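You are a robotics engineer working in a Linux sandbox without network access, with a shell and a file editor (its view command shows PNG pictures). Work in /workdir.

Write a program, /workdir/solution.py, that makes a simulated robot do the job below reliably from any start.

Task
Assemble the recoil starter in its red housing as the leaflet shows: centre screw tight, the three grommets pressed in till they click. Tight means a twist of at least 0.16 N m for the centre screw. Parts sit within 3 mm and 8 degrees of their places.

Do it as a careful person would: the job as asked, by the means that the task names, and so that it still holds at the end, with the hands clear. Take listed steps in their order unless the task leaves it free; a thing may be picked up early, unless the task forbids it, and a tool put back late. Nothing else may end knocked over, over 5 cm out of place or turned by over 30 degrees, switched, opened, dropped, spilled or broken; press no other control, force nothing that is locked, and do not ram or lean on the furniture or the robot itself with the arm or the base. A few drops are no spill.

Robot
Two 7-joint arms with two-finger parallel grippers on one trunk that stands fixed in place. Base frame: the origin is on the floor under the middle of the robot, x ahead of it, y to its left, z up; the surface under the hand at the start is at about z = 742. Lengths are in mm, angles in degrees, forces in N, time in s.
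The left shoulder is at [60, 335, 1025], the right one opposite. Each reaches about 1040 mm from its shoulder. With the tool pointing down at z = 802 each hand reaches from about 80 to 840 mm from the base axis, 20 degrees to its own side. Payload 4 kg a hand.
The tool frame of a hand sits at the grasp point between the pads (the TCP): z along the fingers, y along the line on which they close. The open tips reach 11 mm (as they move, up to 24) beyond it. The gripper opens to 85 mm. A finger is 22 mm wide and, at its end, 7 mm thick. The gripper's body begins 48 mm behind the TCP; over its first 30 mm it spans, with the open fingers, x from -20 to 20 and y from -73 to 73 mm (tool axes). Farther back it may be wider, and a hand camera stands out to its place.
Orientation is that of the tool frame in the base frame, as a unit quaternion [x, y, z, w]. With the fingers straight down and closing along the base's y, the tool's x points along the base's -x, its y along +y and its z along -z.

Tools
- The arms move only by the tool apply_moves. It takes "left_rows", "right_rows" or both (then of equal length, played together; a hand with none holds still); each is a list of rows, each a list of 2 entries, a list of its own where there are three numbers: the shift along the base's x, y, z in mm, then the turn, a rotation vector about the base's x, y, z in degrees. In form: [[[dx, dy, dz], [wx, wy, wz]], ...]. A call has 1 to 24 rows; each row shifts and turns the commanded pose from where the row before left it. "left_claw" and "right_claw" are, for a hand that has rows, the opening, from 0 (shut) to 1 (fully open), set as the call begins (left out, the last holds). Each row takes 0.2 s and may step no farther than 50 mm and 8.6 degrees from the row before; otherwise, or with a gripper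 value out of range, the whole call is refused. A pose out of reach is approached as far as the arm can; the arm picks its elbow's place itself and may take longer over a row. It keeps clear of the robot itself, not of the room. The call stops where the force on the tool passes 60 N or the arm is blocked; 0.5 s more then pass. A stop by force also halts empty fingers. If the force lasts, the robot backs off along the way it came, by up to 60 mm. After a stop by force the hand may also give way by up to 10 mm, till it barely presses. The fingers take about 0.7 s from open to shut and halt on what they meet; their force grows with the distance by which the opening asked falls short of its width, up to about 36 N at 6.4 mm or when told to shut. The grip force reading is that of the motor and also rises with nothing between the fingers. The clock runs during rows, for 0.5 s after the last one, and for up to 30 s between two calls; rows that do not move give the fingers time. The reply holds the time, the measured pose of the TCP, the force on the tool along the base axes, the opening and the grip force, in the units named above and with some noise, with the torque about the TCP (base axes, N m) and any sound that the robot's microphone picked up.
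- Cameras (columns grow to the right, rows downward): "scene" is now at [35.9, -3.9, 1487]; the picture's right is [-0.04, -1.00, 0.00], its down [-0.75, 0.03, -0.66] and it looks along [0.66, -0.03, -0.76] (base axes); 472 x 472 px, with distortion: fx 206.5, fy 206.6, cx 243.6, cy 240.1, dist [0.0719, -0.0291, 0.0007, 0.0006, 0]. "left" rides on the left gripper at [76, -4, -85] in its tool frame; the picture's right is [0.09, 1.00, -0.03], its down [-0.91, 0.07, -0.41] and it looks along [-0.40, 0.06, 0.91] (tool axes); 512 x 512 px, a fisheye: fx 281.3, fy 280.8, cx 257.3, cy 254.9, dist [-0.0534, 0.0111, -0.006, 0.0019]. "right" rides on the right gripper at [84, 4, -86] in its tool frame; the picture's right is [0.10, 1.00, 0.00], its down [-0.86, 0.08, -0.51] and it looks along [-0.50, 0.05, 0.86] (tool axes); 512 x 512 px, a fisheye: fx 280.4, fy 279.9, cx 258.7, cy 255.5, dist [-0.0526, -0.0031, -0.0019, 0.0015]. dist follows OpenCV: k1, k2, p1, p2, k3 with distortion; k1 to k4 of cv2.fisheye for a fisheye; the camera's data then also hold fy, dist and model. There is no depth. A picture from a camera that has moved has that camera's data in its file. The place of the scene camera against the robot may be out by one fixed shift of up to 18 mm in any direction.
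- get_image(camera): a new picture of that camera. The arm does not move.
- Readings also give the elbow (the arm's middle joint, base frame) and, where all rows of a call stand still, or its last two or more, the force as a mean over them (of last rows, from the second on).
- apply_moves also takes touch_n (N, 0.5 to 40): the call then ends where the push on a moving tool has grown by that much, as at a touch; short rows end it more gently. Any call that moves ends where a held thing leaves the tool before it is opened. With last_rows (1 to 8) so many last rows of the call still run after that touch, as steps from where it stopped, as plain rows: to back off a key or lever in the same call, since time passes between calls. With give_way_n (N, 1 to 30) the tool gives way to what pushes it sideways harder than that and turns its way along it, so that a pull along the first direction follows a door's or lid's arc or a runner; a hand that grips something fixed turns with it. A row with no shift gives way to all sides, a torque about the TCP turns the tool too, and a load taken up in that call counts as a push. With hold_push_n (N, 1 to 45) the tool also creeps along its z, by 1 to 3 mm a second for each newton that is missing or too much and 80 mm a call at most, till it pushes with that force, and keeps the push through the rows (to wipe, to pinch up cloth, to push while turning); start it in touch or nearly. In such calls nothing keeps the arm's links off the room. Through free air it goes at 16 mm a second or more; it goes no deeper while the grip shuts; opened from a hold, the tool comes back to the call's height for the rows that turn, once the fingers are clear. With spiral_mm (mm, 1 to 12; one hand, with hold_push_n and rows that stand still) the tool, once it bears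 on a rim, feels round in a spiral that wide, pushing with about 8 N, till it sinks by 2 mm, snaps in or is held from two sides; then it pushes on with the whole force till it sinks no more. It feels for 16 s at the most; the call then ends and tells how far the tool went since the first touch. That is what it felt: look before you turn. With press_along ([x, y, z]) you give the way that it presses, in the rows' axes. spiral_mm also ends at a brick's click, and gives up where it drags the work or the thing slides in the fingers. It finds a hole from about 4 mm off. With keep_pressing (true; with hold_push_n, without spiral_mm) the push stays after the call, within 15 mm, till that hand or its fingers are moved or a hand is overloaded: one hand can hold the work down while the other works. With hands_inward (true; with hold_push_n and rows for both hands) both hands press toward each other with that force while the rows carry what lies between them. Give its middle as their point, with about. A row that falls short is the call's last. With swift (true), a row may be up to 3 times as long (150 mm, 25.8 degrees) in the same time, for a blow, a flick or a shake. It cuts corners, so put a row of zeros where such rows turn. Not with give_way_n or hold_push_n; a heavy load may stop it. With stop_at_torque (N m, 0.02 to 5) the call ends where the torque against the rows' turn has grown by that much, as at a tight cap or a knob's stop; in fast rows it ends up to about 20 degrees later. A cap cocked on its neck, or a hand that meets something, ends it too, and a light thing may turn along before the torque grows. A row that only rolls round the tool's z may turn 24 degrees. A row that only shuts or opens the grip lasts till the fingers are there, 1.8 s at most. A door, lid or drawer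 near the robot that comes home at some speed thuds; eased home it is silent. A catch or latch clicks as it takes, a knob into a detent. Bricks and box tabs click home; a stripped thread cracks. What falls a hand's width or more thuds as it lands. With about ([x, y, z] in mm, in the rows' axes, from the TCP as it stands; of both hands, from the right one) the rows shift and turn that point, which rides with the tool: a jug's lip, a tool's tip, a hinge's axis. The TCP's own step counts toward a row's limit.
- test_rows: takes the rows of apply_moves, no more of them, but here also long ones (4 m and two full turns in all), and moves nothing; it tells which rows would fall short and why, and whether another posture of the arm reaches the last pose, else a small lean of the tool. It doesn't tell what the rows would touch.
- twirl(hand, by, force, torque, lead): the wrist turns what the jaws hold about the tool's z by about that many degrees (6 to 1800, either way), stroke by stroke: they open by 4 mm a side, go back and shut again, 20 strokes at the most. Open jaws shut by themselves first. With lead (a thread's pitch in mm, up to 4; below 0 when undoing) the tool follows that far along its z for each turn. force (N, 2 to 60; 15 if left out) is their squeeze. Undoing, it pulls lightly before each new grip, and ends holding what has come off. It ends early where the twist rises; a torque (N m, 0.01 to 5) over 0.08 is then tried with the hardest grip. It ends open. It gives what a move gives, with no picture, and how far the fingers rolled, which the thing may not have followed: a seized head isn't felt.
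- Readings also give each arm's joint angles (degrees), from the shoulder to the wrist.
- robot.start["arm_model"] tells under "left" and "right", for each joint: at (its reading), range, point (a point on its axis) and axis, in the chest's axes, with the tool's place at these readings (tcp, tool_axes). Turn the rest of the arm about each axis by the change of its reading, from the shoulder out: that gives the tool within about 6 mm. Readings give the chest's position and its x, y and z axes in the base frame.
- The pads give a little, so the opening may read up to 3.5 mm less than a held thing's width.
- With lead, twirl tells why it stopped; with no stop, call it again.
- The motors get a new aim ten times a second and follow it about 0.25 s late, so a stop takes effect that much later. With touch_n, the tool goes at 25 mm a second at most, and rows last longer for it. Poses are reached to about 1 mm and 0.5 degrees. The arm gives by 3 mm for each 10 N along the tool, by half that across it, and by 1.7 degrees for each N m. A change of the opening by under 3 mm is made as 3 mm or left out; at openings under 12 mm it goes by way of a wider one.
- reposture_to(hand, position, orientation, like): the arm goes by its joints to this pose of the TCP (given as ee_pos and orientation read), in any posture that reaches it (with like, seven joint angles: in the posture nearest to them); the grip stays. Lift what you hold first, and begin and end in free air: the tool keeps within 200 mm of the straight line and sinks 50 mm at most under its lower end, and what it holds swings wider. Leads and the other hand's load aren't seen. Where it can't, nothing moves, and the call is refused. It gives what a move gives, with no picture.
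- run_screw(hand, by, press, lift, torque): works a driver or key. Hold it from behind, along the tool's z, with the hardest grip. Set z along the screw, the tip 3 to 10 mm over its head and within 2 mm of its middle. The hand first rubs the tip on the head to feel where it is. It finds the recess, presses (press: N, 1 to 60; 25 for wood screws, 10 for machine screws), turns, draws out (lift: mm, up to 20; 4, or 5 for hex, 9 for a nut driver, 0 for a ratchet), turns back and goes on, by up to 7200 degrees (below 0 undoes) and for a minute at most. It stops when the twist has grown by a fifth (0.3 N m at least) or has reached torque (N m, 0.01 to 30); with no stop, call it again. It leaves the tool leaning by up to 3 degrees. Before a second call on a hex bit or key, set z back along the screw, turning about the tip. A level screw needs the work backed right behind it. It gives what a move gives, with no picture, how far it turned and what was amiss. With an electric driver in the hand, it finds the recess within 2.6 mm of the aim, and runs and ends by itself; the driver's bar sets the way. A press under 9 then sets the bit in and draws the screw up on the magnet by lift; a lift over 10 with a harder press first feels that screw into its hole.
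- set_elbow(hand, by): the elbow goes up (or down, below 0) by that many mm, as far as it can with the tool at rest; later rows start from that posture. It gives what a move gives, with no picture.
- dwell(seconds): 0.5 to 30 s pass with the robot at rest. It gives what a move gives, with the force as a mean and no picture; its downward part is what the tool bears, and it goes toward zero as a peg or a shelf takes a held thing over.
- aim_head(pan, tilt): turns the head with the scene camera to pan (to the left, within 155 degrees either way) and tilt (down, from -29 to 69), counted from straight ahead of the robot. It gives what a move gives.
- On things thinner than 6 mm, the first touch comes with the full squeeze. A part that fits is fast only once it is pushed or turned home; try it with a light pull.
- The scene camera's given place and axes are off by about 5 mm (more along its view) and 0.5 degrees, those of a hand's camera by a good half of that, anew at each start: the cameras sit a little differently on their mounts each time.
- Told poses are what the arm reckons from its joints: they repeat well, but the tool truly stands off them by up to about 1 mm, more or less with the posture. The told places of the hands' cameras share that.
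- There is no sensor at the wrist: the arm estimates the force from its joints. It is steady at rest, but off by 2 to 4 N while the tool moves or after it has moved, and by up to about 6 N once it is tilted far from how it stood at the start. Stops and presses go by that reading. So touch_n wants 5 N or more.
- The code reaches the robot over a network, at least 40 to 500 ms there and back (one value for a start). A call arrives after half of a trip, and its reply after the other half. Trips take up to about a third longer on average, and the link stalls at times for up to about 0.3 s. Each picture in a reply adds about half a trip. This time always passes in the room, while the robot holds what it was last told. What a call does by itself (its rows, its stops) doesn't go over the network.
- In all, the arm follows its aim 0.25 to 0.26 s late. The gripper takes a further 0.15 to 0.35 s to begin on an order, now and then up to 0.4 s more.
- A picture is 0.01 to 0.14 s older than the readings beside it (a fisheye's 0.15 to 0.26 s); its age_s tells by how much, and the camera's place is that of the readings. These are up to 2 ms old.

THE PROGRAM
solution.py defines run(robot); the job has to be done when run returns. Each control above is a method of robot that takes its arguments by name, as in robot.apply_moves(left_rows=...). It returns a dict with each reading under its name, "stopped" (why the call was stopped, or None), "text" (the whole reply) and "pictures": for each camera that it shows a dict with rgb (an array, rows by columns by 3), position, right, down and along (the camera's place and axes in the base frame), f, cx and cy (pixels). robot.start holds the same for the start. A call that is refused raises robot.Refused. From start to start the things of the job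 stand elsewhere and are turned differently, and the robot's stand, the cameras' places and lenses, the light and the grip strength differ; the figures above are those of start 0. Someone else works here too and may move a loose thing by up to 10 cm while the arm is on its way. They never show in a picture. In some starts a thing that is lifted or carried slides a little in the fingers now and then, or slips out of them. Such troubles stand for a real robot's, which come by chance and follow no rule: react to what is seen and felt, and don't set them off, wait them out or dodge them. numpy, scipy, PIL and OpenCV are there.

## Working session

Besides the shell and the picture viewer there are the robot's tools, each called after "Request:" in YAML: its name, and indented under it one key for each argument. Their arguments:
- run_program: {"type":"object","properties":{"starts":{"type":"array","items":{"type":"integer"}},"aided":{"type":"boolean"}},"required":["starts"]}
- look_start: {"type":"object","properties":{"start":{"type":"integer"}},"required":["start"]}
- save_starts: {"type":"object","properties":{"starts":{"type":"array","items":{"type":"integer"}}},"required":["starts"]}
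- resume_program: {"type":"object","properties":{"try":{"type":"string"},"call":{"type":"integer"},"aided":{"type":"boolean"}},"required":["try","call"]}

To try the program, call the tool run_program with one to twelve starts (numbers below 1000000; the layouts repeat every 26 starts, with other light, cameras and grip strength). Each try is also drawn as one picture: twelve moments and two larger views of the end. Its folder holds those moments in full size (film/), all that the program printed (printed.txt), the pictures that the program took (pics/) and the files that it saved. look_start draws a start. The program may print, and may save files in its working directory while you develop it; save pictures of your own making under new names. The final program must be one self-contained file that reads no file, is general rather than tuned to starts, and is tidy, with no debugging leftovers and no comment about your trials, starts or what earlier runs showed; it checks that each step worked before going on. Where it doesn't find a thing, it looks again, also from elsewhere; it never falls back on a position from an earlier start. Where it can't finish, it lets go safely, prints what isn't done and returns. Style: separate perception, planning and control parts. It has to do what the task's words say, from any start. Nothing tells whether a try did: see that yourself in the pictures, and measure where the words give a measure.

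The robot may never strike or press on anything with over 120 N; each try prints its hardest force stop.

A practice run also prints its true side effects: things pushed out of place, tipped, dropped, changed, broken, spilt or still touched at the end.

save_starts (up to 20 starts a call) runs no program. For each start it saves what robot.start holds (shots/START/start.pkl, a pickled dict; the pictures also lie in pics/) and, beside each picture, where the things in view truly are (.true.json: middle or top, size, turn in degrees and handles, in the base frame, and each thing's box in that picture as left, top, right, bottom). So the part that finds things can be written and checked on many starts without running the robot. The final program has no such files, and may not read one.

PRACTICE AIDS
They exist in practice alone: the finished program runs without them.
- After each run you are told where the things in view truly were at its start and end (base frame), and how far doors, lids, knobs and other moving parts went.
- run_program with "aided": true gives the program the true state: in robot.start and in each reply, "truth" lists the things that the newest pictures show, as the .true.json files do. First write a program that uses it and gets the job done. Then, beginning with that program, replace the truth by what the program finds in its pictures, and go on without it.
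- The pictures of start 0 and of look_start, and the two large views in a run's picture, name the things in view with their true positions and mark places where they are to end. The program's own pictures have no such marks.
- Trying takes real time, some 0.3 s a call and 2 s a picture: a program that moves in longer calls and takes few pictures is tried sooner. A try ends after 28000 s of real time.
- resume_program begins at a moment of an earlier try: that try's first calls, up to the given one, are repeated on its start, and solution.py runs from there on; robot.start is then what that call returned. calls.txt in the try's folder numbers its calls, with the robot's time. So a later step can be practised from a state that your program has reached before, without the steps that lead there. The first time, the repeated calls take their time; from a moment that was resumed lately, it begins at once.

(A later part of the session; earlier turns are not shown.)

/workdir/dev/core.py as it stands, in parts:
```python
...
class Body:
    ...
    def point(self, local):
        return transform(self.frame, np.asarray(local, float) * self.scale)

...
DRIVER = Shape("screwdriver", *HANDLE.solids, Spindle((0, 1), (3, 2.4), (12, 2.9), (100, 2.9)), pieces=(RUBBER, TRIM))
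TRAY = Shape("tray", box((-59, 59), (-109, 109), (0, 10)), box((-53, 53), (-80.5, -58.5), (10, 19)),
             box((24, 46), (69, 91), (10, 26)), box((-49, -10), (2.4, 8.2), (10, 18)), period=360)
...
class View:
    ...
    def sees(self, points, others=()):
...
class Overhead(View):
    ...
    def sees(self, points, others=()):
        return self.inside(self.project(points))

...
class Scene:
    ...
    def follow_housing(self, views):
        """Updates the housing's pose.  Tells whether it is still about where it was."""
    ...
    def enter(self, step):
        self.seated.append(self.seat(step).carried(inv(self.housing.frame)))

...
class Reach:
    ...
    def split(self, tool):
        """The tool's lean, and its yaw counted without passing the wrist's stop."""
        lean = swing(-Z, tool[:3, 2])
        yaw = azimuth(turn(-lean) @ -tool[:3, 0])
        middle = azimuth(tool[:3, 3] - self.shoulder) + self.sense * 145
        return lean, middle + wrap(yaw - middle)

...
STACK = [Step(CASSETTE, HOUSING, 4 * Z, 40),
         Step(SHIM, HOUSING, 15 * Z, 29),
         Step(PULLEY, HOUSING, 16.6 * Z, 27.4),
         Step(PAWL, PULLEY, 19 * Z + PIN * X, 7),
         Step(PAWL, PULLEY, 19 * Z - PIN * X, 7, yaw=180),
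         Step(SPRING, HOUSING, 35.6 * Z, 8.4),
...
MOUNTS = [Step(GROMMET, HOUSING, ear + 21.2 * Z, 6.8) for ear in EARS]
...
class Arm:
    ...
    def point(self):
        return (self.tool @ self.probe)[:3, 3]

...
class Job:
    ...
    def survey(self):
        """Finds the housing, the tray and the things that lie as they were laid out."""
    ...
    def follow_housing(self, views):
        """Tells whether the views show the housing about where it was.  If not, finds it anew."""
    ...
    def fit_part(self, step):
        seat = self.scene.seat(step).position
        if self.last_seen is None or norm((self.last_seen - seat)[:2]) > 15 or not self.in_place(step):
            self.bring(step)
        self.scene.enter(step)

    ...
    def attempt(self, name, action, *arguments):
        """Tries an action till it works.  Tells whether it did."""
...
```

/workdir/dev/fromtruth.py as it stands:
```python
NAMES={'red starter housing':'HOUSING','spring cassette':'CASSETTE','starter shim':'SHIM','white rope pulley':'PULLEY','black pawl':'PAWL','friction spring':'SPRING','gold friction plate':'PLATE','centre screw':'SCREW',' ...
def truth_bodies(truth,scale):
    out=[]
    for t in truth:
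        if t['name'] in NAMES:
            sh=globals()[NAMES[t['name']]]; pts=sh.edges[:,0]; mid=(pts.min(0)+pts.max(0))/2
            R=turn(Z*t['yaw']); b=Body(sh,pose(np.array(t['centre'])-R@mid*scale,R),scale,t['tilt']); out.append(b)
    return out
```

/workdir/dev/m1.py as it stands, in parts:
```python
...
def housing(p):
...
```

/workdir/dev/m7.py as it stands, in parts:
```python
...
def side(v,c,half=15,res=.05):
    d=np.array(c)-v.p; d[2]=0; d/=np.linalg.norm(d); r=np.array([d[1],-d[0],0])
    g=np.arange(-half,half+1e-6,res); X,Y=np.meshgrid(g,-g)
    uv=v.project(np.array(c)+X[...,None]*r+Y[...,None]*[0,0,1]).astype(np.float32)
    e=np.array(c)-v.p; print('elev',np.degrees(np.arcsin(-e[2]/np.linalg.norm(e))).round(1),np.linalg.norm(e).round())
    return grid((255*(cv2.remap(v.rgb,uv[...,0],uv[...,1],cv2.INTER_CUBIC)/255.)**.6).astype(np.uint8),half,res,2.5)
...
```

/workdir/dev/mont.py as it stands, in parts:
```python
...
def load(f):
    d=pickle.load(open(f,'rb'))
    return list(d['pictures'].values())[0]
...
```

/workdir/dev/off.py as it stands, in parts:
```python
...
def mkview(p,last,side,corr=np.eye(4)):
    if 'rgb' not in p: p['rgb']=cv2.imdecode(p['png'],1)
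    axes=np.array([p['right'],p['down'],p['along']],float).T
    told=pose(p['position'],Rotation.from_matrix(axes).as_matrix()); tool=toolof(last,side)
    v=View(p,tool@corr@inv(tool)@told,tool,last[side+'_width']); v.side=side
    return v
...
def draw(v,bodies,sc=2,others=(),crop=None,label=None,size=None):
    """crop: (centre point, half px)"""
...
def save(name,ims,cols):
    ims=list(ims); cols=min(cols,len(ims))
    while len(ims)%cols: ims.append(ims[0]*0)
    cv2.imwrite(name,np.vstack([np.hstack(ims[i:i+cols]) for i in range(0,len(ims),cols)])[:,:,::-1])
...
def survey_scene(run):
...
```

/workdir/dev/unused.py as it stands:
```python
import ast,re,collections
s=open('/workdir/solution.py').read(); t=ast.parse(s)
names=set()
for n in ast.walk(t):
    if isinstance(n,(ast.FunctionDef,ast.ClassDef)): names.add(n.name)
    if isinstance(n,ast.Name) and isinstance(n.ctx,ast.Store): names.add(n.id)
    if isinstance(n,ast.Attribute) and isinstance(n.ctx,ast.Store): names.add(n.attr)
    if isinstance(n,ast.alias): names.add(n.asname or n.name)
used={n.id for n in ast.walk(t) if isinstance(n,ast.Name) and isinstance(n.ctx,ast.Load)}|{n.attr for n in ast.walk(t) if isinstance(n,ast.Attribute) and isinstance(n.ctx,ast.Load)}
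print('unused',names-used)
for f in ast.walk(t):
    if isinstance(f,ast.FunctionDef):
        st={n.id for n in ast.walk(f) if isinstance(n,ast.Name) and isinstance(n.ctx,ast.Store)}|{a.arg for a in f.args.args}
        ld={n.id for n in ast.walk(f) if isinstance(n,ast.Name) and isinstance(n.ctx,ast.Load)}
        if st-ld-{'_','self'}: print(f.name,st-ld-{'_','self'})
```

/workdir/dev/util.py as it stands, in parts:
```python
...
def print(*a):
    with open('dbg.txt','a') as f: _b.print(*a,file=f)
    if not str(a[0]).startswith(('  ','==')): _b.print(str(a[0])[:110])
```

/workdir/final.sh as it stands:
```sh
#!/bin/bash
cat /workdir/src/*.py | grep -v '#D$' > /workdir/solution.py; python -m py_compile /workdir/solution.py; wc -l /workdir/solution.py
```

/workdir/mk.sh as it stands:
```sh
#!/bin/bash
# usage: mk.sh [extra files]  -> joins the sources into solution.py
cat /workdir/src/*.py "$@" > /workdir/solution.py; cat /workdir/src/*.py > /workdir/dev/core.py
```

```bash
cd /workdir; cat runs/047_start13/printed.txt | cut -c1-150; wc -l runs/047_start13/calls.txt; tail -5 runs/047_start13/calls.txt | cut -c1-200; cat dev/strip.py; cat dev/dbg.py; cat dev/util.py | head -40
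```

```text
Trying to fit the friction plate: the friction plate cannot be gripped as it lies.
Trying to fit grommet 1: the grommet slipped out of the fingers.
Trying to fit grommet 3: the grommet cannot be gripped as it lies.
Trying to fit grommet 3: the grommet cannot be gripped as it lies.
Trying to fit grommet 3: the grommet was not found.
Trying to fit grommet 3: the grommet was not found.
Not done: fit grommet 3, press grommet 3 in.
1039 runs/047_start13/calls.txt
1035 2453.5 s apply_moves
1036 2455.9 s apply_moves
1037 2459.0 s apply_moves
1038 2460.6 s apply_moves
1039 2462.2 s apply_moves

def run(robot):
    global DRIVING_PUSH
    j=Job(robot); j.survey(); sc=j.scene
    sc.loose=[b for b in sc.loose if b.shape in (GROMMET,DRIVER)]
    for st in STACK: sc.enter(st)
    j.attempt('t27',j.tighten)
    j.fetch_driver=lambda:None
    for DRIVING_PUSH in (36,46): j.succeeds('t',j.tighten); print('  ====')

# ---- development wrapper ----
import pickle as _pk, json as _js
class _Rec:
    def __init__(s,robot): s._r=robot; s.start=robot.start; s.Refused=robot.Refused; s.log=[('start',{},robot.start)]
    def __getattr__(s,n):
        f=getattr(s._r,n)
        def g(**kw):
            r=f(**kw); s.log.append((n,kw,r)); return r
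        return g
_run=run
def run(robot):
    rec=_Rec(robot); np.set_printoptions(precision=1,suppress=True,linewidth=200,legacy='1.25')
    try: _run(rec)
    except Exception as e:
        import traceback; open('dbg.txt','a').write(traceback.format_exc()); print('CRASH '+repr(e))
    finally:
        for n,kw,r in rec.log:
            for p in r.get('pictures',{}).values():
                if 'rgb' in p: p['png']=cv2.imencode('.png',p.pop('rgb'))[1]
        _pk.dump(rec.log,open('log.pkl','wb'))

def extra(r): return [l for l in r['text'].split('\n') if not l.startswith(('left_','right_','left j','right j','time','chest','head'))]
def tr(r,*names): return [(t['name'][-7:],t['centre'],t['yaw'],t['tilt']) for t in r.get('truth',[]) if any(n in t['name'] for n in names)]
def final_views(job):
    if job.scene.housing is None: return
    arm=job.use(job.arms[0]); h=job.scene.housing
    for a in (40,220):
        yaw=wrap(h.yaw+a+180-100)+100
        yaw=np.clip(yaw,-35,235)
        arm.travel(pose(h.position+(0,0,105),attitude(yaw)),job.clear_height,85); arm.look()
import builtins as _b
def print(*a):
    with open('dbg.txt','a') as f: _b.print(*a,file=f)
    if not str(a[0]).startswith(('  ','==')): _b.print(str(a[0])[:110])
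```

```bash
cd /workdir; cat > dev/nook.py <<'EOF'

def run(robot):
    j=Job(robot); j.survey(); sc=j.scene
    sc.loose=[b for b in sc.loose if b.shape is DRIVER]
    for st in STACK+MOUNTS[:2]: sc.enter(st)
    sc.surveyed=[sc.housing,replace(sc.housing,shape=TRAY)]
    ts=[t for n,_,r in robot.log for t in r.get('truth',[]) if 'grommet' in t['name'] and t['centre'][2]<sc.floor+15]
    spot=np.array(ts[-1]['centre'],float); print('true',spot)
    def f():
        if not j.failures: j.last_seen=spot
        j.fit_part(MOUNTS[2])
    print(j.attempt('g3',f), j.attempt('press',j.press_grommet,MOUNTS[2]))
EOF
./mk.sh dev/util.py dev/nook.py dev/dbg.py
```

```text
(no output)
```

Request:
resume_program:
  try: "047_start13"
  call: 1039
  aided: true

```text
start 13: the program ran to its end; ended at 2846 s after 152 calls; force stops 0; side effects: none; picture: runs/049_start13/film.png
truly, at the start (base frame, mm): red starter housing middle [595.0, 26.0, 762.0], turned -60.0 degrees; spring cassette middle [497.0, 269.0, 746.0], turned -68.0 degrees; starter shim middle [597.0, -112.0, 759.0], turned -106.0 degrees; white rope pulley middle [607.0, 136.0, 753.0], turned -75.0 degrees; black pawl middle [670.0, -115.0, 754.0], turned -13.0 degrees; black pawl middle [628.0, -118.0, 754.0], turned 6.0 degrees; friction spring middle [610.0, -170.0, 754.0], turned -87.0 degrees; gold friction plate middle [464.0, 109.0, 745.0], turned -109.0 degrees; centre screw middle [651.0, -154.0, 758.0], turned -92.0 degrees; rubber grommet middle [512.0, -110.0, 758.0], turned -99.0 degrees; rubber grommet middle [543.0, -139.0, 758.0], turned -79.0 degrees; rubber grommet middle [528.0, -175.0, 759.0], turned -91.0 degrees; cross screwdriver middle [713.0, 81.0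, 755.0], turned -97.0 degrees; orange ring nut middle [501.0, -369.0, 752.0], turned -127.0 degrees; scrap tray middle [677.0, 393.0, 755.0], turned -103.0 degrees; new filter middle [487.0, 513.0, 766.0], turned -52.0 degrees
truly, at the end (base frame, mm): red starter housing middle [589.0, 58.0, 762.0], turned -80.0 degrees; white rope pulley middle [582.0, 56.0, 769.0], turned -78.0 degrees; black pawl middle [573.0, 72.0, 778.0], turned 103.0 degrees; black pawl middle [591.0, 39.0, 778.0], turned -79.0 degrees; gold friction plate middle [582.0, 57.0, 786.0], turned -110.0 degrees; centre screw middle [582.0, 56.0, 780.0], turned 67.0 degrees; rubber grommet middle [639.0, 67.0, 767.0], turned -109.0 degrees; rubber grommet middle [544.0, 101.0, 767.0], turned -78.0 degrees; rubber grommet middle [562.0, 1.0, 767.0], turned -108.0 degrees; cross screwdriver middle [714.0, 81.0, 755.0], turned -96.0 degrees; new filter middle [487.0, 513.0, 766.0], turned -52.0 degrees; recoil starter leaflet middle [881.0, 12.0, 872.0], turned -92.0 degrees; scrap tray middle [677.0, 393.0, 755.0], turned -103.0 degrees; orange ring nut middle [501.0, -369.0, 752.0], turned -127.0 degrees
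true
True
```

```bash
cd /workdir; cut -c1-200 runs/049_start13/dbg.txt | sed -n '12,200p'
```

```text
  see spring [ 515.2 -200.8  749.6] 0 0 0.05
  see  screw [ 650.8 -230.   755.8] 1 0 0.04
  driver fits 0.64 0.63 -1.5
  see driver [703.2 -13.6 745.2] 86 83 0.63
true [582. -30. 748.]
== g3 22
  housing [ 0.   0.2 -0.2] 0.0 0.79
  sits [-0.9 -1.8 -0.8] 1.9 0 0.24 
  stray (625, 70, 747, 90, 0.0, 0.0, 0.0) (650, 38, 767, 7, 0.58, 0.0, 0.75) (604, -26, 750, 90, 0.21, 0.0, 0.36) (583, -29, 749, 180, 0.52, 0.0, 0.87) (583, -29, 749, 180, 0.52, 0.0, 0.87) (583, -29,
  confirm [582.9 -29.  748.2] 180 0.58 0.43 0.83
  see rommet [582.9 -29.  755.7] 180 180 0.58
  make room [-11.7  29.8   0. ]
  housing [ 1.5 -1.4  0. ] 0.9 0.78
  see rommet [582.4 -28.9 756.9] 179 180 0.69
  grasp right 72.9 [ 25. -29.  40.] [ 32.  19. -60.] [-5.   4.2  8.2] 9 True
  down False [ 0.  -0.1  0.3]
  width -1.4
  in hand 0.56 0.57 [-0.  -0.1  0.1] [0.  1.9 0.5]
  load [-0.3  0.1  0.1] [ 0.   0.8 -0.8] 0.56 10.8
  stray (622, 24, 747, 90, 0.23, 0.0, 0.05) (505, -23, 747, 90, 0.57, 0.42, 0.84) (624, 103, 747, 90, 0.0, 0.0, 0.0) (505, -23, 747, 90, 0.58, 0.43, 0.85) (579, 58, 782, 24, 0.62, 0.47, 0.75) (540, 88
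  confirm [579.   64.3 794.7] 0 0.15 0.0 0.73
  confirm [504.8 -22.8 746.6] 90 0.6 0.45 0.84
  see rommet [508.5 -29.3 746.6] 90 30 0.6
  see rommet [508.3 -30.1 745.2] 89 35 0.58
  grasp left 42.4 [-53. -28. 122.] [ 15. -26.  30.] [-5.9 -1.   7.4] 9 False
  down False [-0.4 -0.3  0.1]
  width -1.4
  in hand 0.48 0.54 [-1.5 -0.2 -0.1] [-0.1 19.   3. ]
  load [-0.3 -0.1  0. ] [-0.  -0.1  0. ] 0.48 10.8
  in hand 0.58 0.58 [-0.   0.   0.1] [ 0.   0.9 -1. ]
  load [-0.2  0.  -0. ] [ 0.   0.5 -0.2] 0.58 11.6
  housing [ 0.  -0.6 -0.4] -0.2 0.6
  insert [ 0.5 -0.5  0.4] 8 call 120
  housing [-0.2 -0.1  0.2] -0.1 0.53
  sits [0.7 0.7 0. ] 2.6 0 0.66 
== press 125
  housing [0.2 0.6 0.3] 0.9 0.75
  over right [  5.  -0.   0. -11.] [-0.7 -0.1  8.7]
  over left [-20.  -0.   0. -23.] [-0.2 -0.2  7.1]
  press [-0.4  0.7 -0.1] [-3. -1. 10.] [1.1, -0.3, 1.3] []
  press [-0.2  0.7 -0.4] [-4. -2. 13.] [0.9, -0.3, 1.4] []
  press [ 0.   0.7 -0.6] [-4. -2. 17.] [0.8, 0.2, 1.3] []
  press [ 0.3  0.8 -0.8] [-5. -4. 21.] [1.0, 0.1, 1.5] []
  press [ 0.2  0.7 -1.4] [-5. -4. 24.] [0.6, -0.1, 1.9] ['heard: snap']
True True
```

```bash
cd /workdir; ./final.sh; python dev/unused.py; awk 'length>120' solution.py; ./mk.sh dev/util.py dev/dbg.py
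```

```text
2399 /workdir/solution.py
unused {'_'}
girth {'height'}
outline {'eye'}
sees {'others'}
tools {'pinch'}
```

Request:
run_program:
  starts: [17,18,19,20]

```text
start 17: the program ran to its end; ended at 1742 s after 955 calls; force stops 0; side effects: none; picture: runs/050_start17/film.png
truly, at the start (base frame, mm): red starter housing middle [586.0, 34.0, 763.0], turned -96.0 degrees; spring cassette middle [515.0, 221.0, 746.0], turned -79.0 degrees; starter shim middle [580.0, -79.0, 755.0], turned -85.0 degrees; white rope pulley middle [623.0, 258.0, 753.0], turned -72.0 degrees; black pawl middle [643.0, -49.0, 754.0], turned 2.0 degrees; black pawl middle [619.0, -67.0, 754.0], turned 8.0 degrees; friction spring middle [617.0, -111.0, 754.0], turned -77.0 degrees; gold friction plate middle [516.0, 315.0, 745.0], turned -54.0 degrees; centre screw middle [659.0, -143.0, 758.0], turned -104.0 degrees; rubber grommet middle [522.0, -57.0, 759.0], turned -89.0 degrees; rubber grommet middle [498.0, -97.0, 758.0], turned -102.0 degrees; rubber grommet middle [511.0, -142.0, 759.0], turned -80.0 degrees; orange ring nut middle [581.0, -344.0, 751.0], turned -132.0 degrees; red neck ring middle [665.0, -378.0, 744.0]; iron impeller middle [477.0, -465.0, 753.0], turned -97.0 degrees; grey hose tail middle [736.0, -388.0, 762.0], turned -44.0 degrees
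truly, at the end (base frame, mm): red starter housing middle [582.0, 34.0, 763.0], turned -119.0 degrees; white rope pulley middle [575.0, 37.0, 769.0], turned -114.0 degrees; black pawl middle [577.0, 57.0, 778.0], turned 64.0 degrees; black pawl middle [573.0, 18.0, 778.0], turned -120.0 degrees; gold friction plate middle [575.0, 37.0, 787.0], turned 179.0 degrees; centre screw middle [575.0, 38.0, 780.0], turned -72.0 degrees; rubber grommet middle [525.0, 8.0, 767.0], turned -57.0 degrees; rubber grommet middle [627.0, 9.0, 767.0], turned -112.0 degrees; rubber grommet middle [575.0, 96.0, 767.0], turned -158.0 degrees; iron impeller middle [477.0, -465.0, 753.0], turned -97.0 degrees; new filter middle [504.0, 519.0, 766.0], turned -132.0 degrees; orange ring nut middle [581.0, -344.0, 751.0], turned -132.0 degrees; cream diffuser middle [553.0, -601.0, 765.0], turned -103.0 degrees; red neck ring middle [665.0, -378.0, 744.0]; blue pump casing middle [673.0, -542.0, 774.0], turned -89.0 degrees; grey hose tail middle [736.0, -388.0, 762.0], turned -44.0 degrees
Trying to fit the centre screw: the centre screw does not go in.
The starter is assembled.

start 18: the program ran to its end; ended at 1826 s after 768 calls; force stops 0; side effects: none; picture: runs/050_start18/film.png
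truly, at the start (base frame, mm): red starter housing middle [589.0, 16.0, 768.0], turned -101.0 degrees; spring cassette middle [468.0, 198.0, 751.0], turned -76.0 degrees; starter shim middle [591.0, -74.0, 763.0], turned -88.0 degrees; white rope pulley middle [719.0, 227.0, 759.0], turned -79.0 degrees; black pawl middle [674.0, -98.0, 759.0], turned -7.0 degrees; black pawl middle [642.0, -84.0, 759.0], turned 19.0 degrees; friction spring middle [603.0, -124.0, 760.0], turned -93.0 degrees; gold friction plate middle [580.0, 193.0, 750.0], turned -94.0 degrees; centre screw middle [670.0, -137.0, 767.0], turned -89.0 degrees; rubber grommet middle [524.0, -69.0, 764.0], turned -89.0 degrees; rubber grommet middle [504.0, -123.0, 763.0], turned -83.0 degrees; rubber grommet middle [525.0, -142.0, 764.0], turned -89.0 degrees; orange ring nut middle [527.0, -327.0, 757.0], turned -147.0 degrees; grey hose tail middle [674.0, -365.0, 769.0], turned -69.0 degrees; cross screwdriver middle [730.0, 27.0, 761.0], turned -92.0 degrees; red neck ring middle [632.0, -449.0, 749.0]
truly, at the end (base frame, mm): red starter housing middle [596.0, 16.0, 768.0], turned -119.0 degrees; white rope pulley middle [589.0, 20.0, 775.0], turned -145.0 degrees; black pawl middle [577.0, 4.0, 784.0], turned -143.0 degrees; gold friction plate middle [590.0, 19.0, 793.0], turned 155.0 degrees; centre screw middle [590.0, 19.0, 787.0], turned -162.0 degrees; rubber grommet middle [538.0, -11.0, 773.0], turned -89.0 degrees; rubber grommet middle [642.0, -10.0, 773.0], turned -66.0 degrees; rubber grommet middle [589.0, 79.0, 773.0], turned -81.0 degrees; orange ring nut middle [527.0, -327.0, 757.0], turned -147.0 degrees; new filter middle [526.0, 502.0, 770.0], turned -64.0 degrees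; iron impeller middle [562.0, -497.0, 759.0], turned -38.0 degrees; cream diffuser middle [488.0, -594.0, 772.0], turned -107.0 degrees; red neck ring middle [632.0, -449.0, 749.0]; grey hose tail middle [674.0, -365.0, 769.0], turned -69.0 degrees; scrap tray middle [700.0, 489.0, 762.0], turned -127.0 degrees; blue pump casing middle [680.0, -593.0, 780.0], turned -81.0 degrees
Trying to fit the shim: the fingers missed the shim.
The starter is assembled.

start 19: the program ran to its end; ended at 1447 s after 795 calls; force stops 0; side effects: none; picture: runs/050_start19/film.png
truly, at the start (base frame, mm): red starter housing middle [695.0, -34.0, 758.0], turned -107.0 degrees; spring cassette middle [567.0, 19.0, 741.0], turned -98.0 degrees; starter shim middle [633.0, -128.0, 754.0], turned -96.0 degrees; white rope pulley middle [718.0, 133.0, 748.0], turned -116.0 degrees; black pawl middle [713.0, -118.0, 749.0], turned 6.0 degrees; black pawl middle [675.0, -131.0, 749.0], turned -3.0 degrees; friction spring middle [667.0, -169.0, 749.0], turned -113.0 degrees; gold friction plate middle [711.0, 239.0, 740.0], turned -136.0 degrees; centre screw middle [698.0, -197.0, 757.0], turned -96.0 degrees; rubber grommet middle [543.0, -104.0, 753.0], turned -77.0 degrees; rubber grommet middle [559.0, -149.0, 754.0], turned -96.0 degrees; rubber grommet middle [573.0, -177.0, 753.0], turned -79.0 degrees; orange ring nut middle [597.0, -399.0, 746.0], turned -84.0 degrees; iron impeller middle [507.0, -450.0, 748.0], turned -117.0 degrees
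truly, at the end (base frame, mm): red starter housing middle [707.0, -37.0, 758.0], turned -130.0 degrees; white rope pulley middle [701.0, -33.0, 764.0], turned -120.0 degrees; black pawl middle [706.0, -14.0, 773.0], turned 61.0 degrees; black pawl middle [701.0, -52.0, 774.0], turned -148.0 degrees; gold friction plate middle [701.0, -33.0, 782.0], turned 93.0 degrees; centre screw middle [701.0, -32.0, 776.0], turned 124.0 degrees; rubber grommet middle [747.0, -70.0, 763.0], turned -87.0 degrees; rubber grommet middle [646.0, -53.0, 763.0], turned -84.0 degrees; rubber grommet middle [711.0, 26.0, 763.0], turned -79.0 degrees; iron impeller middle [507.0, -450.0, 748.0], turned -117.0 degrees; orange ring nut middle [597.0, -399.0, 746.0], turned -84.0 degrees; cream diffuser middle [538.0, -558.0, 760.0], turned -145.0 degrees; new filter middle [599.0, 530.0, 762.0], turned -44.0 degrees; red neck ring middle [622.0, -514.0, 739.0]; grey hose tail middle [721.0, -467.0, 757.0], turned -110.0 degrees; blue pump casing middle [659.0, -632.0, 769.0], turned -53.0 degrees
The starter is assembled.

start 20: the program ran to its end; ended at 278 s after 105 calls; force stops 0; side effects: none; picture: runs/050_start20/film.png
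truly, at the start (base frame, mm): red starter housing middle [535.0, 76.0, 756.0], turned -96.0 degrees; spring cassette middle [437.0, 168.0, 739.0], turned -31.0 degrees; starter shim middle [580.0, -33.0, 748.0], turned -90.0 degrees; white rope pulley middle [580.0, 209.0, 746.0], turned -76.0 degrees; black pawl middle [557.0, -94.0, 747.0], turned -13.0 degrees; black pawl middle [674.0, -42.0, 747.0], turned 8.0 degrees; friction spring middle [646.0, -103.0, 747.0], turned -90.0 degrees; gold friction plate middle [570.0, 361.0, 738.0], turned -56.0 degrees; centre screw middle [686.0, -77.0, 751.0], turned -86.0 degrees; rubber grommet middle [507.0, -30.0, 751.0], turned -93.0 degrees; rubber grommet middle [509.0, -74.0, 751.0], turned -68.0 degrees; rubber grommet middle [530.0, -116.0, 752.0], turned -85.0 degrees; orange ring nut middle [551.0, -299.0, 744.0], turned -48.0 degrees; new filter middle [460.0, 500.0, 760.0], turned -122.0 degrees; cross screwdriver middle [717.0, 156.0, 748.0], turned -93.0 degrees; scrap tray middle [630.0, 471.0, 748.0], turned -45.0 degrees
truly, at the end (base frame, mm): red starter housing middle [535.0, 76.0, 756.0], turned -96.0 degrees; spring cassette middle [525.0, 77.0, 743.0], turned -96.0 degrees; starter shim middle [572.0, -44.0, 744.0], turned 55.0 degrees; white rope pulley middle [580.0, 209.0, 746.0], turned -76.0 degrees; black pawl middle [557.0, -94.0, 747.0], turned -13.0 degrees; black pawl middle [674.0, -42.0, 747.0], turned 8.0 degrees; friction spring middle [646.0, -103.0, 747.0], turned -90.0 degrees; gold friction plate middle [570.0, 361.0, 738.0], turned -56.0 degrees; centre screw middle [686.0, -77.0, 751.0], turned -86.0 degrees; rubber grommet middle [507.0, -30.0, 751.0], turned -93.0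 degrees; rubber grommet middle [509.0, -74.0, 751.0], turned -68.0 degrees; rubber grommet middle [530.0, -116.0, 752.0], turned -85.0 degrees; cross screwdriver middle [717.0, 156.0, 748.0], turned -93.0 degrees; orange ring nut middle [551.0, -299.0, 744.0], turned -48.0 degrees; new filter middle [460.0, 500.0, 760.0], turned -122.0 degrees; recoil starter leaflet middle [883.0, 117.0, 872.0], turned -86.0 degrees
Trying to find the parts: the housing and the tray were not found.
Trying to fit the shim: the fingers missed the shim.
CRASH TypeError("'NoneType' object is not subscriptable")
```

```bash
cd /workdir; cut -c1-220 runs/050_start20/dbg.txt
```

```text
== find the parts 0
  find housing [526.4  74.8 735.3] 0.929 0.45
Trying to find the parts: the housing and the tray were not found.
== find the parts 18
  find housing [528.2  76.  732.9] 0.959 0.75
  find tray (array([593.7, -75.2, 733.5]), 0.79)
  see pulley [580.4 208.6 733.4] 0 -76 0.67
  see ssette [438.3 170.7 733.4] 0 -30 0.79
  see  plate [569.4 361.2 733.1] 0 0 0.83
  see rommet [507.4 -30.9 743.2] 5 1 0.94
  see rommet [ 530.5 -115.8  743.4] 5 0 0.93
  see rommet [509.3 -73.8 742.5] 3 0 0.89
  see pawl [674.7 -47.9 742.1] 0 9 0.81
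  see pawl [ 555.8 -100.3  742.8] 0 -12 0.75
  see shim [579.9 -33.3 746.1] 17 0 0.92
  see spring [ 645.7 -103.4  743.2] 0 0 0.66
  see  screw [686.8 -77.8 742.2] 2 0 0.51
  driver fits 0.46 0.48 0.6
  see driver [713.5  58.6 736.9] 86 88 0.48
== fit the spring cassette 40
  see ssette [438.7 171.1 733.6] 0 -31 0.87
  grasp left 2.1 [ 0.  0. 59.] [ 0. -0. -6.] [0.  0.  5.3] 9 False
  down False [-0.4 -0.3  0.3]
  width -0.1
  in hand 0.84 0.84 [-0.1 -0.   0.1] [ 0.1 -0.1 -0. ]
  load [-0.2 -0.2  0.2] [ 0.1 -0.1 -0.1] 0.84 55.5
  in hand 0.88 0.89 [-0. -0.  0.] [ 0. -0. -0.]
  load [-0.1  0.   0.1] [ 0.1 -0.2  0.1] 0.88 55.5
  housing [0.  0.2 0.4] -0.0 0.75
  insert [-0.1  0.3  0. ] 8 call 67
  housing [-0.2 -0.1  0. ] -0.0 0.69
  sits [-0.1 -0.3  0.3] 0.3 0.4 0.9 
== fit the shim 72
  see shim [579.5 -33.6 746.5] 15 1 0.9
  grasp right 4.1 [  0.  -0. -20.] [-1. 15.  4.] [-0.7  0.2 -1.9] 9 False
  down False [ 0.7  0.4 -0.2]
  width -27.2
Trying to fit the shim: the fingers missed the shim.
== fit the shim 89
  stray (601, -155, 734, 0, 0.17, 0.0, 0.05) (596, -45, 737, 79, 0.82, 0.0, 0.07) (695, -141, 733, 0, 0.13, 0.0, 0.04) (573, -44, 742, 2, 0.91, 0.76, 0.97) (573, -44, 742, 0, 0.91, 0.76, 0.97) (544, 61, 738, 68, 0.7, 0.0
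  confirm [572.5 -44.1 742.8] 0 0.91 0.76 0.94
  see shim [572.5 -44.1 742. ] 0 0 0.91
  see shim [573.1 -43.9 741.5] 0 0 0.88
Traceback (most recent call last):
  File "solution.py", line 2457, in run
    try: _run(rec)
         ~~~~^^^^^
  File "solution.py", line 2429, in run
    Job(robot).run()
    ~~~~~~~~~~~~~~^^
  File "solution.py", line 2420, in run
    while tasks and self.attempt(*tasks[0]):
                    ~~~~~~~~~~~~^^^^^^^^^^^
  File "solution.py", line 2405, in attempt
    if self.succeeds(name, action, *arguments):
       ~~~~~~~~~~~~~^^^^^^^^^^^^^^^^^^^^^^^^^^
  File "solution.py", line 2392, in succeeds
    action(*arguments)
    ~~~~~~^^^^^^^^^^^^
  File "solution.py", line 2136, in fit_part
    self.bring(step)
    ~~~~~~~~~~^^^^^^
  File "solution.py", line 2141, in bring
    part, grasp = self.approach(step, detour_cost)
                  ~~~~~~~~~~~~~^^^^^^^^^^^^^^^^^^^
  File "solution.py", line 2017, in approach
    print('  grasp', arm.side, round(grasp.cost, 1), *[np.round(np.hstack(arm.reach.split(t))[[0, 1, 3]]) for t in (grasp.pick, grasp.place)], part.local(transform(grasp.pick, Z * tip_reach(grasp.width))), round(grasp.op
                                                                          ~~~~~~~~~~~~~~~^^^
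  File "solution.py", line 1183, in split
    lean = swing(-Z, tool[:3, 2])
                     ~~~~^^^^^^^
TypeError: 'NoneType' object is not subscriptable
CRASH TypeError("'NoneType' object is not subscriptable")
```

```bash
cd /workdir; sed -n '/== fit the rope/,/== put the/p' runs/050_start19/dbg.txt | cut -c1-160 | grep -v "in hand"; cat dev/rel.py; cat dev/tl.py; cat dev/sheet.py
```

```text
== fit the rope pulley 85
  see pulley [719.  133.8 736.2] 0 -116 0.76
  grasp left 0.6 [ 3. -7. 24.] [ 4. -6. 33.] [-0.3  0.3 12. ] 9 False
  down False [-0.1 -0.  -0.4]
  width -0.4
  load [-0.   0.1  0.5] [-0.1 -0.3  0.1] 0.81 53.2
  load [-0.   0.   0.1] [-0.  -0.  -0.1] 0.75 53.2
  housing [1.2 1.4 0.1] -0.0 0.78
  insert [ 0.6 -1.1  0.3] 7 call 114
  housing [ 0.6 -0.6  0.1] -0.0 0.58
  sits [0.3 0.2 0.4] 0.1 0.5 0.77 
== fit the pawl 119
  see pawl [ 674.4 -138.3  746.7] 0 -4 0.8
  grasp right 7.0 [  -0.   -0. -274.] [  0.  -0. -17.] [-0.  18.9  1.6] 5 False
  down False [ 0.   0.  -0.1]
  width -0.2
  load [ 0.3 -0.3  0. ] [ 0.   0.4 -0.4] 0.6 6.5
  load [0.2 0.1 0.1] [ 0.  -0.5  0.8] 0.63 6.5
  housing [-1.1 -1.2 -0.5] 0.1 0.8
  pulley [ 0.2  0.3 16.3] 0.9 0.71
  insert [0.6 0.3 2.4] 2 call 146
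  lag 2.9
  lag 1.8
  housing [-0.  -0.2  0.2] 0.0 0.77
  sits [-0.6 -0.   0.2] 1.7 -5.7 0.66 4.6
== fit the pawl 153
  see pawl [ 713.8 -125.1  746. ] 0 6 0.76
  grasp right 11.1 [  -0.   -0. -264.] [   0.   -0. -195.] [ 0.  18.9  1.6] 5 False
  down False [ 0.5 -0.1 -0.1]
  width -0.2
  load [-0.1 -0.   0. ] [-0.  -0.2  0.8] 0.6 6.5
  load [0.1 0.1 0. ] [ 0.   0.8 -0.2] 0.56 6.5
  housing [ 0.3 -0.2  0.3] -0.1 0.79
  pulley [-0.   0.5 16.5] 3.5 0.71
  insert [0.4 0.7 1.3] 8 call 180
  lag 1.1
  housing [-0.2 -1.5 -0.2] 0.3 0.77
  sits [-0.1  0.  -0.1] 1.1 1.5 0.73 2.1
== fit the friction spring 186
  see spring [ 666.2 -169.4  744.6] 0 0 0.79
  grasp right 1.6 [ -0.  -0. -10.] [  0.  -0. -87.] [ 0. -0.  2.] 9 False
  down False [-0.  -0.1  0.7]
  width -0.4
  load [-0.2  0.2  0.1] [ 0.2 -1.4  0.2] 0.55 20.1
  load [ 0.1  0.4 -0. ] [ 0.1 -0.5  0.1] 0.36 20.1
  housing [-0.4  0.2  0.1] 0.0 0.8
  insert [ 0.5 -0.1  0.4] 8 call 210
  housing [-0.1 -0.1 -0.2] 0.0 0.78
  sits [ 0.8 -0.3 -0. ] 3.0 0 0.71 
== fit the friction plate 215
  see  plate [711.8 240.9 733.9] 0 0 0.69
  grasp left 2.1 [-0. -0. 70.] [  0.  -0. -37.] [-1.4 -3.9  2. ] 9 False
  down False [ 0.2 -0.3  0.8]
  width -0.0
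  load [ 0.2  0.  -0.1] [ 0.  -1.3  0. ] 0.66 51.7
  load [-0.1  0.2 -0.1] [-0.2  0.1 -0.1] 0.66 51.7
  housing [1.8 1.2 0.7] -0.1 0.77
  insert [-0.1 -0.3 -0.2] 5 call 244
  housing [-0.3 -0.  -0.4] -0.0 0.77
  sits [-0.2 -0.4  0.5] 0.6 0 0.68 
== fit the centre screw 249
  see  screw [ 698.1 -197.7  748.6] 2 0 0.67
  grasp right 20.1 [ -0.  -0. -30.] [  0.  -0. -17.] [-0.   0.  12.9] 3 False
  down True [-0.5 -0.2 -1. ]
  width 0.4
  load [ 0.  -0.2  0. ] [-0.  -0.4 -0. ] 0.4 10.0
  load [ 0.2 -0.   0. ] [ 0.   0.4 -0. ] 0.41 10.0
  housing [-1.1 -1.1 -0.2] 0.1 0.74
  insert [ 0.3 -0.3 -0.8] 4 call 273
  housing [ 0.8 -0.7  0.2] 0.1 0.73
  sits [ 0.2  0.6 -1.8] 1.6 0 0.67 
== run the screw down 278
  housing [ 0.1 -0.2 -0. ] -0.0 0.82
  stroke 5.8 10.0 9
  housing [ 1.4  0.3 -0. ] -0.4 0.83
  stroke 5.5 10.4 8
  housing [ 1.5 -0.  -0. ] -0.0 0.8
  stroke 4.7 10.0 6
  housing [ 1.7  1.1 -0. ] -1.0 0.79
  stroke 4.2 10.0 8
  housing [ 1.1  0.5 -0.1] -0.6 0.78
  stroke 3.9 10.0 7
  housing [ 0.3 -2.6  0. ] 0.0 0.79
  stroke 3.2 10.0 7
  housing [ 0.  -0.9 -0. ] 0.1 0.79
  stroke 2.5 10.4 7
  housing [ 0.9  0.2 -0. ] -0.2 0.79
  stroke 2.1 10.0 8
  housing [2.5 0.8 0. ] -1.5 0.79
  stroke 2.1 10.0 8
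  housing [ 2.2  0.9 -0. ] -1.1 0.8
  stroke 1.2 10.0 8
  housing [1.6 0.  0. ] -0.3 0.83
  housing [-0.2 -0.   0. ] 0.0 0.84
  housing [-0.3  0.2  0. ] -0.1 0.82
  housing [-0.2 -0.3  0.1] 0.0 0.84
  housing [-0.   0.4 -0.1] -0.0 0.85
  housing [-0.   0.1 -0. ] -0.1 0.85
  housing [0.4 0.4 0. ] 0.1 0.81
  stroke 1.0 10.0 7
  housing [ 1.5 -1.   0. ] -3.9 0.85
  housing [-0.2  0.1  0. ] -0.1 0.85
  housing [-0.5  0.2  0. ] -0.1 0.81
  housing [ 0.  -0.3  0. ] -0.0 0.83
  housing [-0.   0.4 -0. ] -0.0 0.85
  housing [-0.3  0.1 -0. ] -0.1 0.87
  housing [ 0.  -0.5 -0. ] 0.1 0.8
  stroke 0.7 10.4 8
  housing [ 1.4 -0.2 -0. ] -0.4 0.83
  housing [-0.1  0.3 -0. ] -0.1 0.85
  housing [-0.2  0.1  0. ] -0.1 0.81
  housing [-0.1 -0.1  0. ] -0.0 0.84
  housing [-0.1  0.3 -0. ] -0.1 0.85
  housing [-0.1  0.4 -0. ] -0.0 0.85
  housing [ 0.3 -0.4  0. ] -0.1 0.81
  stroke 0.9 10.4 8
  housing [0.8 0.9 0. ] -24.8 0.81
  housing [-0.9 -0.7  0. ] 24.0 0.8
  turned back -24.04807946173561 4.1
== tighten the screw 521
  driver fits 0.54 0.53 2.2
  see driver [780.4 -63.8 739. ] 86 84 0.53
  shift driver [-8.  0.  0.] 0
  see driver [780.  -62.8 738.6] 86 84 0.65
  driver grip [-5.4 -9.4  0. ] 82.64064290535717 3 0.98 160
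  down False [ 0.2  0.8 -0.3]
  width 0.6
  load [-0.2  0.4  1.7] [-0.  -0.7  0.2] 0.56 32.5
  driver fits 0.7 0.69 -1.5
  see driver [772.2 -64.5 739.1] 86 84 0.69
  see driver [771.5 -64.9 739.1] 86 84 0.59
  driver grip [-49.4  -2.9   0. ] 77.49057608145749 4 0.98 160
  down False [ 0.5 -0.1  1.2]
  width 0.9
  load [ 0.3 -1.7  0.1] [ 0.5 -0.1 -0.4] 0.67 32.8
  load [-0.1  0.3  0. ] [-0.1 -0.1  0.1] 0.71 32.8
  housing [ 1.1  0.7 -0.4] -0.0 0.83
  tip True [-0.1  0.4 -2.8] 38 -52 call 579
  housing [ 0.5 -0.4  0. ] -0.2 0.81
  drive [ 3.2 -0.3 -0.2] 22 []
  housing [0.3 0.2 0. ] -0.3 0.82
  drive [ 3.5 -1.  -0.3] 21 []
  housing [-0.8 -1.4  0. ] -4.3 0.82
  drive [ 2.7 -2.8 -0.3] 20 []
  housing [-0.7 -0.3  0. ] -7.0 0.81
  drive [ 2.2 -3.7 -0. ] 22 []
== put the screwdriver back 597
# usage: rel.py RUN name from to : the thing's true middle in the tool frame
import sys
from off import *
log=pickle.load(open(f'/workdir/runs/{sys.argv[1]}/log.pkl','rb')); last=None
np.set_printoptions(precision=1)
for i in range(int(sys.argv[3]),min(len(log),int(sys.argv[4]))):
    n,kw,r=log[i]
    s=kw.get('camera') or kw.get('hand') or ('left' if 'left_rows' in kw else 'right')
    if s+'_ee_pos' not in r: continue
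    T=toolof(r,s); ts=[t for t in r.get('truth',[]) if sys.argv[2] in t['name']]
    if not ts: continue
    t=min(ts,key=lambda t:norm(np.array(t['centre'])-T[:3,3]))
    print(i,s[0],round(r['time'],1),'z',round(T[2,3]),transform(inv(T),t['centre']),round(wrap(t['yaw']-azimuth(-T[:3,0]))),t['tilt'],r[s+'_width'],r[s+'_grip_force'],(r['stopped'] or '')[:40])
# tl.py RUN a b : picture numbers with the fingertips' place
import json,glob
from off import *
run=sys.argv[1]; st=pickle.load(open(f'/workdir/shots/{run.split("start")[1]}/start.pkl','rb'))
cam=lambda p:pose(p['position'],Rotation.from_matrix(np.array([p['right'],p['down'],p['along']],float).T).as_matrix())
F={int(f.split('/')[-1].split('_')[0]):f for f in glob.glob(f'/workdir/runs/{run}/pics/*.json')}; last=0
for i in sorted(F):
    if int(sys.argv[2])<=i<=int(sys.argv[3]):
        s=F[i].split('_')[-1][:-5]; t=cam(json.load(open(F[i])))@inv(inv(toolof(st,s))@cam(st['pictures'][s]))
        if tips(t)[2]<float(sys.argv[4]): print(f'{i}{s[0]}',*tips(t).round().astype(int),end='; ')
# sheet.py RUN x,y,z half size cols idx... : crops round a point (idx: numbers or a:b:step)
import json,glob
from off import *
run=sys.argv[1]; P=np.array(eval(sys.argv[2]),float); half,size,cols=map(int,sys.argv[3:6])
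F={int(f.split('/')[-1].split('_')[0]):f for f in glob.glob(f'/workdir/runs/{run}/pics/*.json')}; ids=[]
for a in sys.argv[6:]:
    if ':' in a:
        lo,hi,n=map(int,a.split(':')); ks=sorted(k for k in F if lo<=k<=hi); ids+=[ks[int(j)] for j in np.unique(np.linspace(0,len(ks)-1,n).round())]
    else: ids.append(int(a))
ims=[]
for i in ids:
    if i not in F: continue
    p=json.load(open(F[i])); p['rgb']=cv2.imread(F[i][:-4]+'png')[:,:,::-1].copy()
    c=pose(p['position'],Rotation.from_matrix(np.array([p['right'],p['down'],p['along']],float).T).as_matrix())
    v=View(p,c,c,50); ims.append(draw(v,[],crop=(P,int(np.clip(half*280/norm(P-v.eye),10,256))),size=size,label=f'{i}{F[i].split("_")[-1][0]}'))
save('/tmp/a.png',ims,cols)
```

```bash
cd /workdir; cat > dev/top.py <<'EOF'
# top.py RUN x,y,z half size cols a:b:n ... : crops round a point, by call number, from a debug log
from off import *
run=sys.argv[1]; P=np.array(eval(sys.argv[2]),float); half,size,cols=map(int,sys.argv[3:6])
log=pickle.load(open(f'/workdir/runs/{run}/log.pkl','rb')); F={}; last=log[0][2]
for i,(n,kw,r) in enumerate(log):
    if 'left_ee_pos' in r: last=r
    if n=='get_image': F[i]=(r['pictures'][kw['camera']],last,kw['camera'])
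ids=[]
for a in sys.argv[6:]:
    if ':' in a:
        lo,hi,n=map(int,a.split(':')); ks=sorted(k for k in F if lo<=k<=hi); ids+=[ks[int(j)] for j in np.unique(np.linspace(0,len(ks)-1,n).round())]
    else: ids.append(int(a))
ims=[]
for i in ids:
    v=mkview(*F[i]); ims.append(draw(v,[],crop=(P,int(np.clip(half*280/norm(P-v.eye),10,256))),size=size,label=f'{i}{v.side[0]}'))
save('/tmp/a.png',ims,cols)
EOF
./py dev/top.py 050_start19 692,-30,775 50 300 5 182:186:2 208:215:3 240:249:3 274:278:1 290:800:11
```

```text
(no output)
```

View /tmp/a.png

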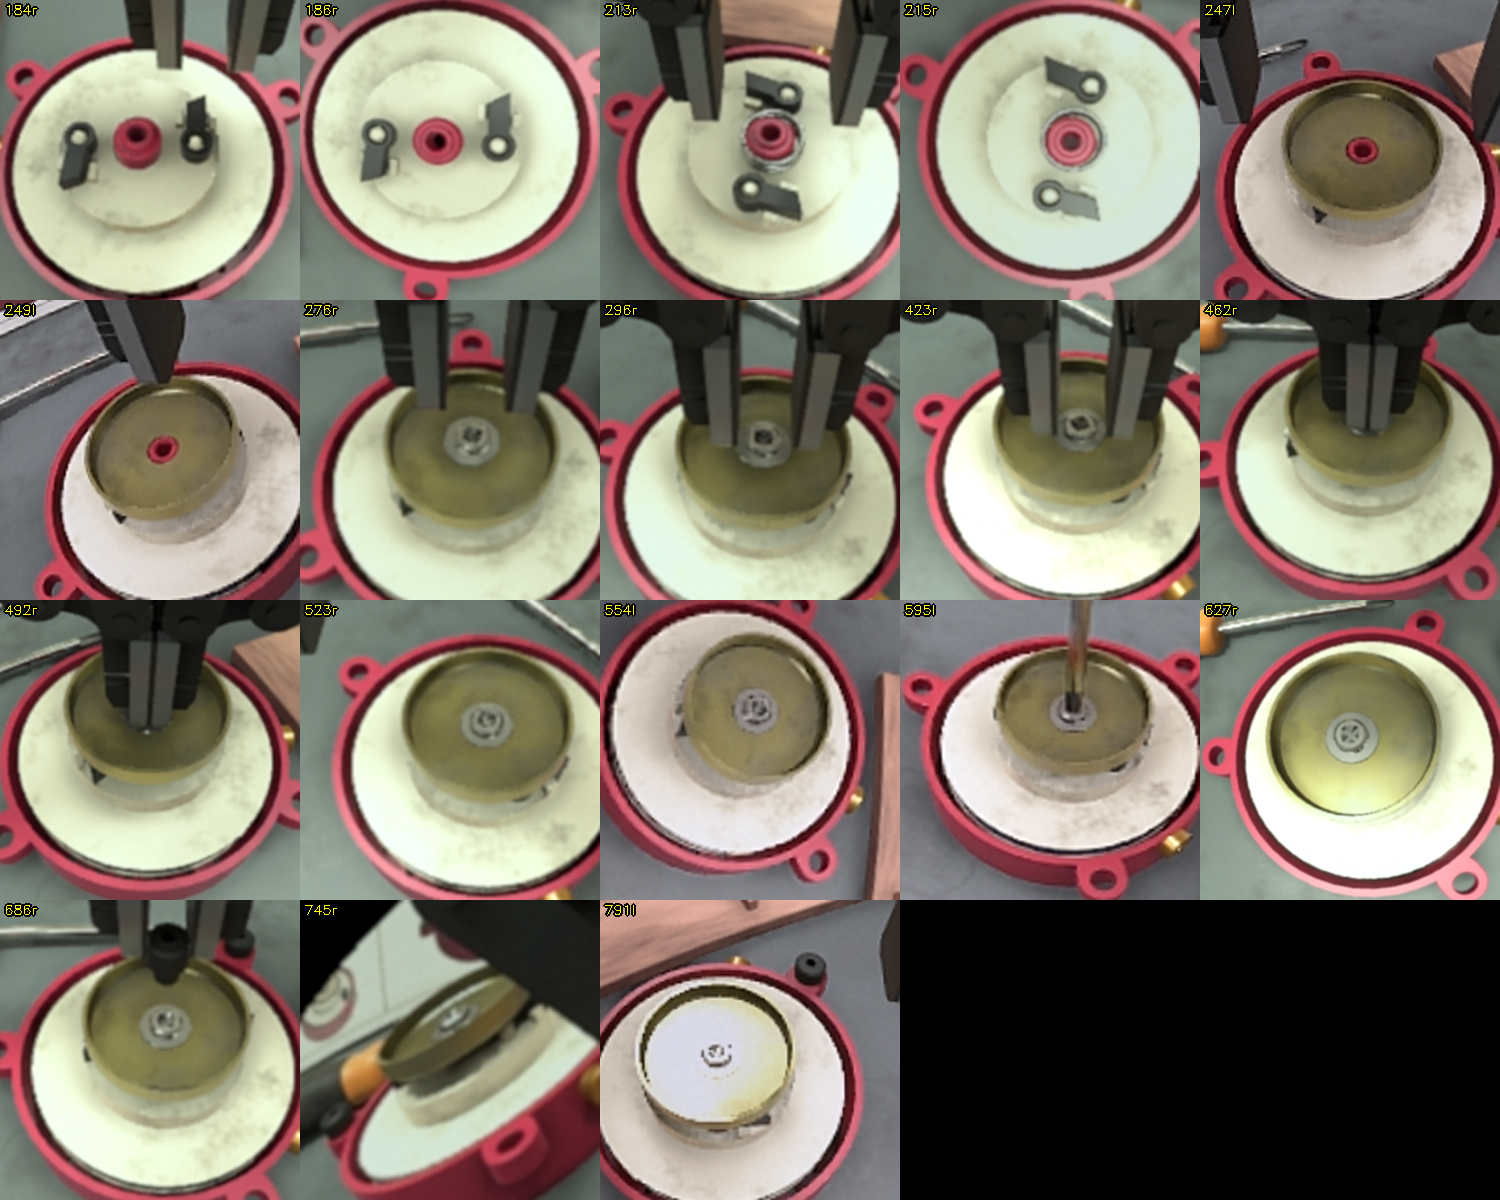

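```bash
cd /workdir; cat > /tmp/t2.py <<'EOF'
from off import *
import core; core.print=lambda *a:None
run=sys.argv[1]
sc,V,log,marks=survey_scene(run); print(marks)
for s in STACK: sc.enter(s)
a,b,n=map(int,sys.argv[2:5]); k=int(sys.argv[5])
ks=[i for i in V if i>=marks[7][1]]; sel=[i for i in ks if a<=i<=b]; ims=[]; H={}
for i in ks:
    if i>b: break
    v=V[i]
    if norm(v.eye-sc.housing.position)<260 and v.sees(sc.housing.point(30*Z)[None],[])[0] or 1:
        if sc.follow_housing([v]): H[i]=sc.housing
sel=[i for i in sel if i in H]
for j in np.unique(np.linspace(0,len(sel)-1,n).round()):
    i=sel[int(j)]; v=V[i]; P=H[i].point((22*k,6*k,39))
    ims.append(draw(v,[],crop=(P,int(28*280/norm(P-v.eye))),size=300,label=f'{i}{v.side[0]} {H[i].yaw:.0f}'))
save('/tmp/a.png',ims,5)
EOF
./py /tmp/t2.py 050_start19 240 800 25 1
```

```text
[('find the parts', 0), ('fit the spring cassette', 22), ('fit the shim', 52), ('fit the rope pulley', 85), ('fit the pawl', 119), ('fit the pawl', 153), ('fit the friction spring', 186), ('fit the friction plate', 215), ('fit the centre screw', 249), ('run the screw down', 278), ('tighten the screw', 521), ('put the screwdriver back', 597), ('fit grommet 1', 609), ('press grommet 1 in', 639), ('fit grommet 2', 670), ('press grommet 2 in', 700), ('fit grommet 3', 730), ('press grommet 3 in', 759)]
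```

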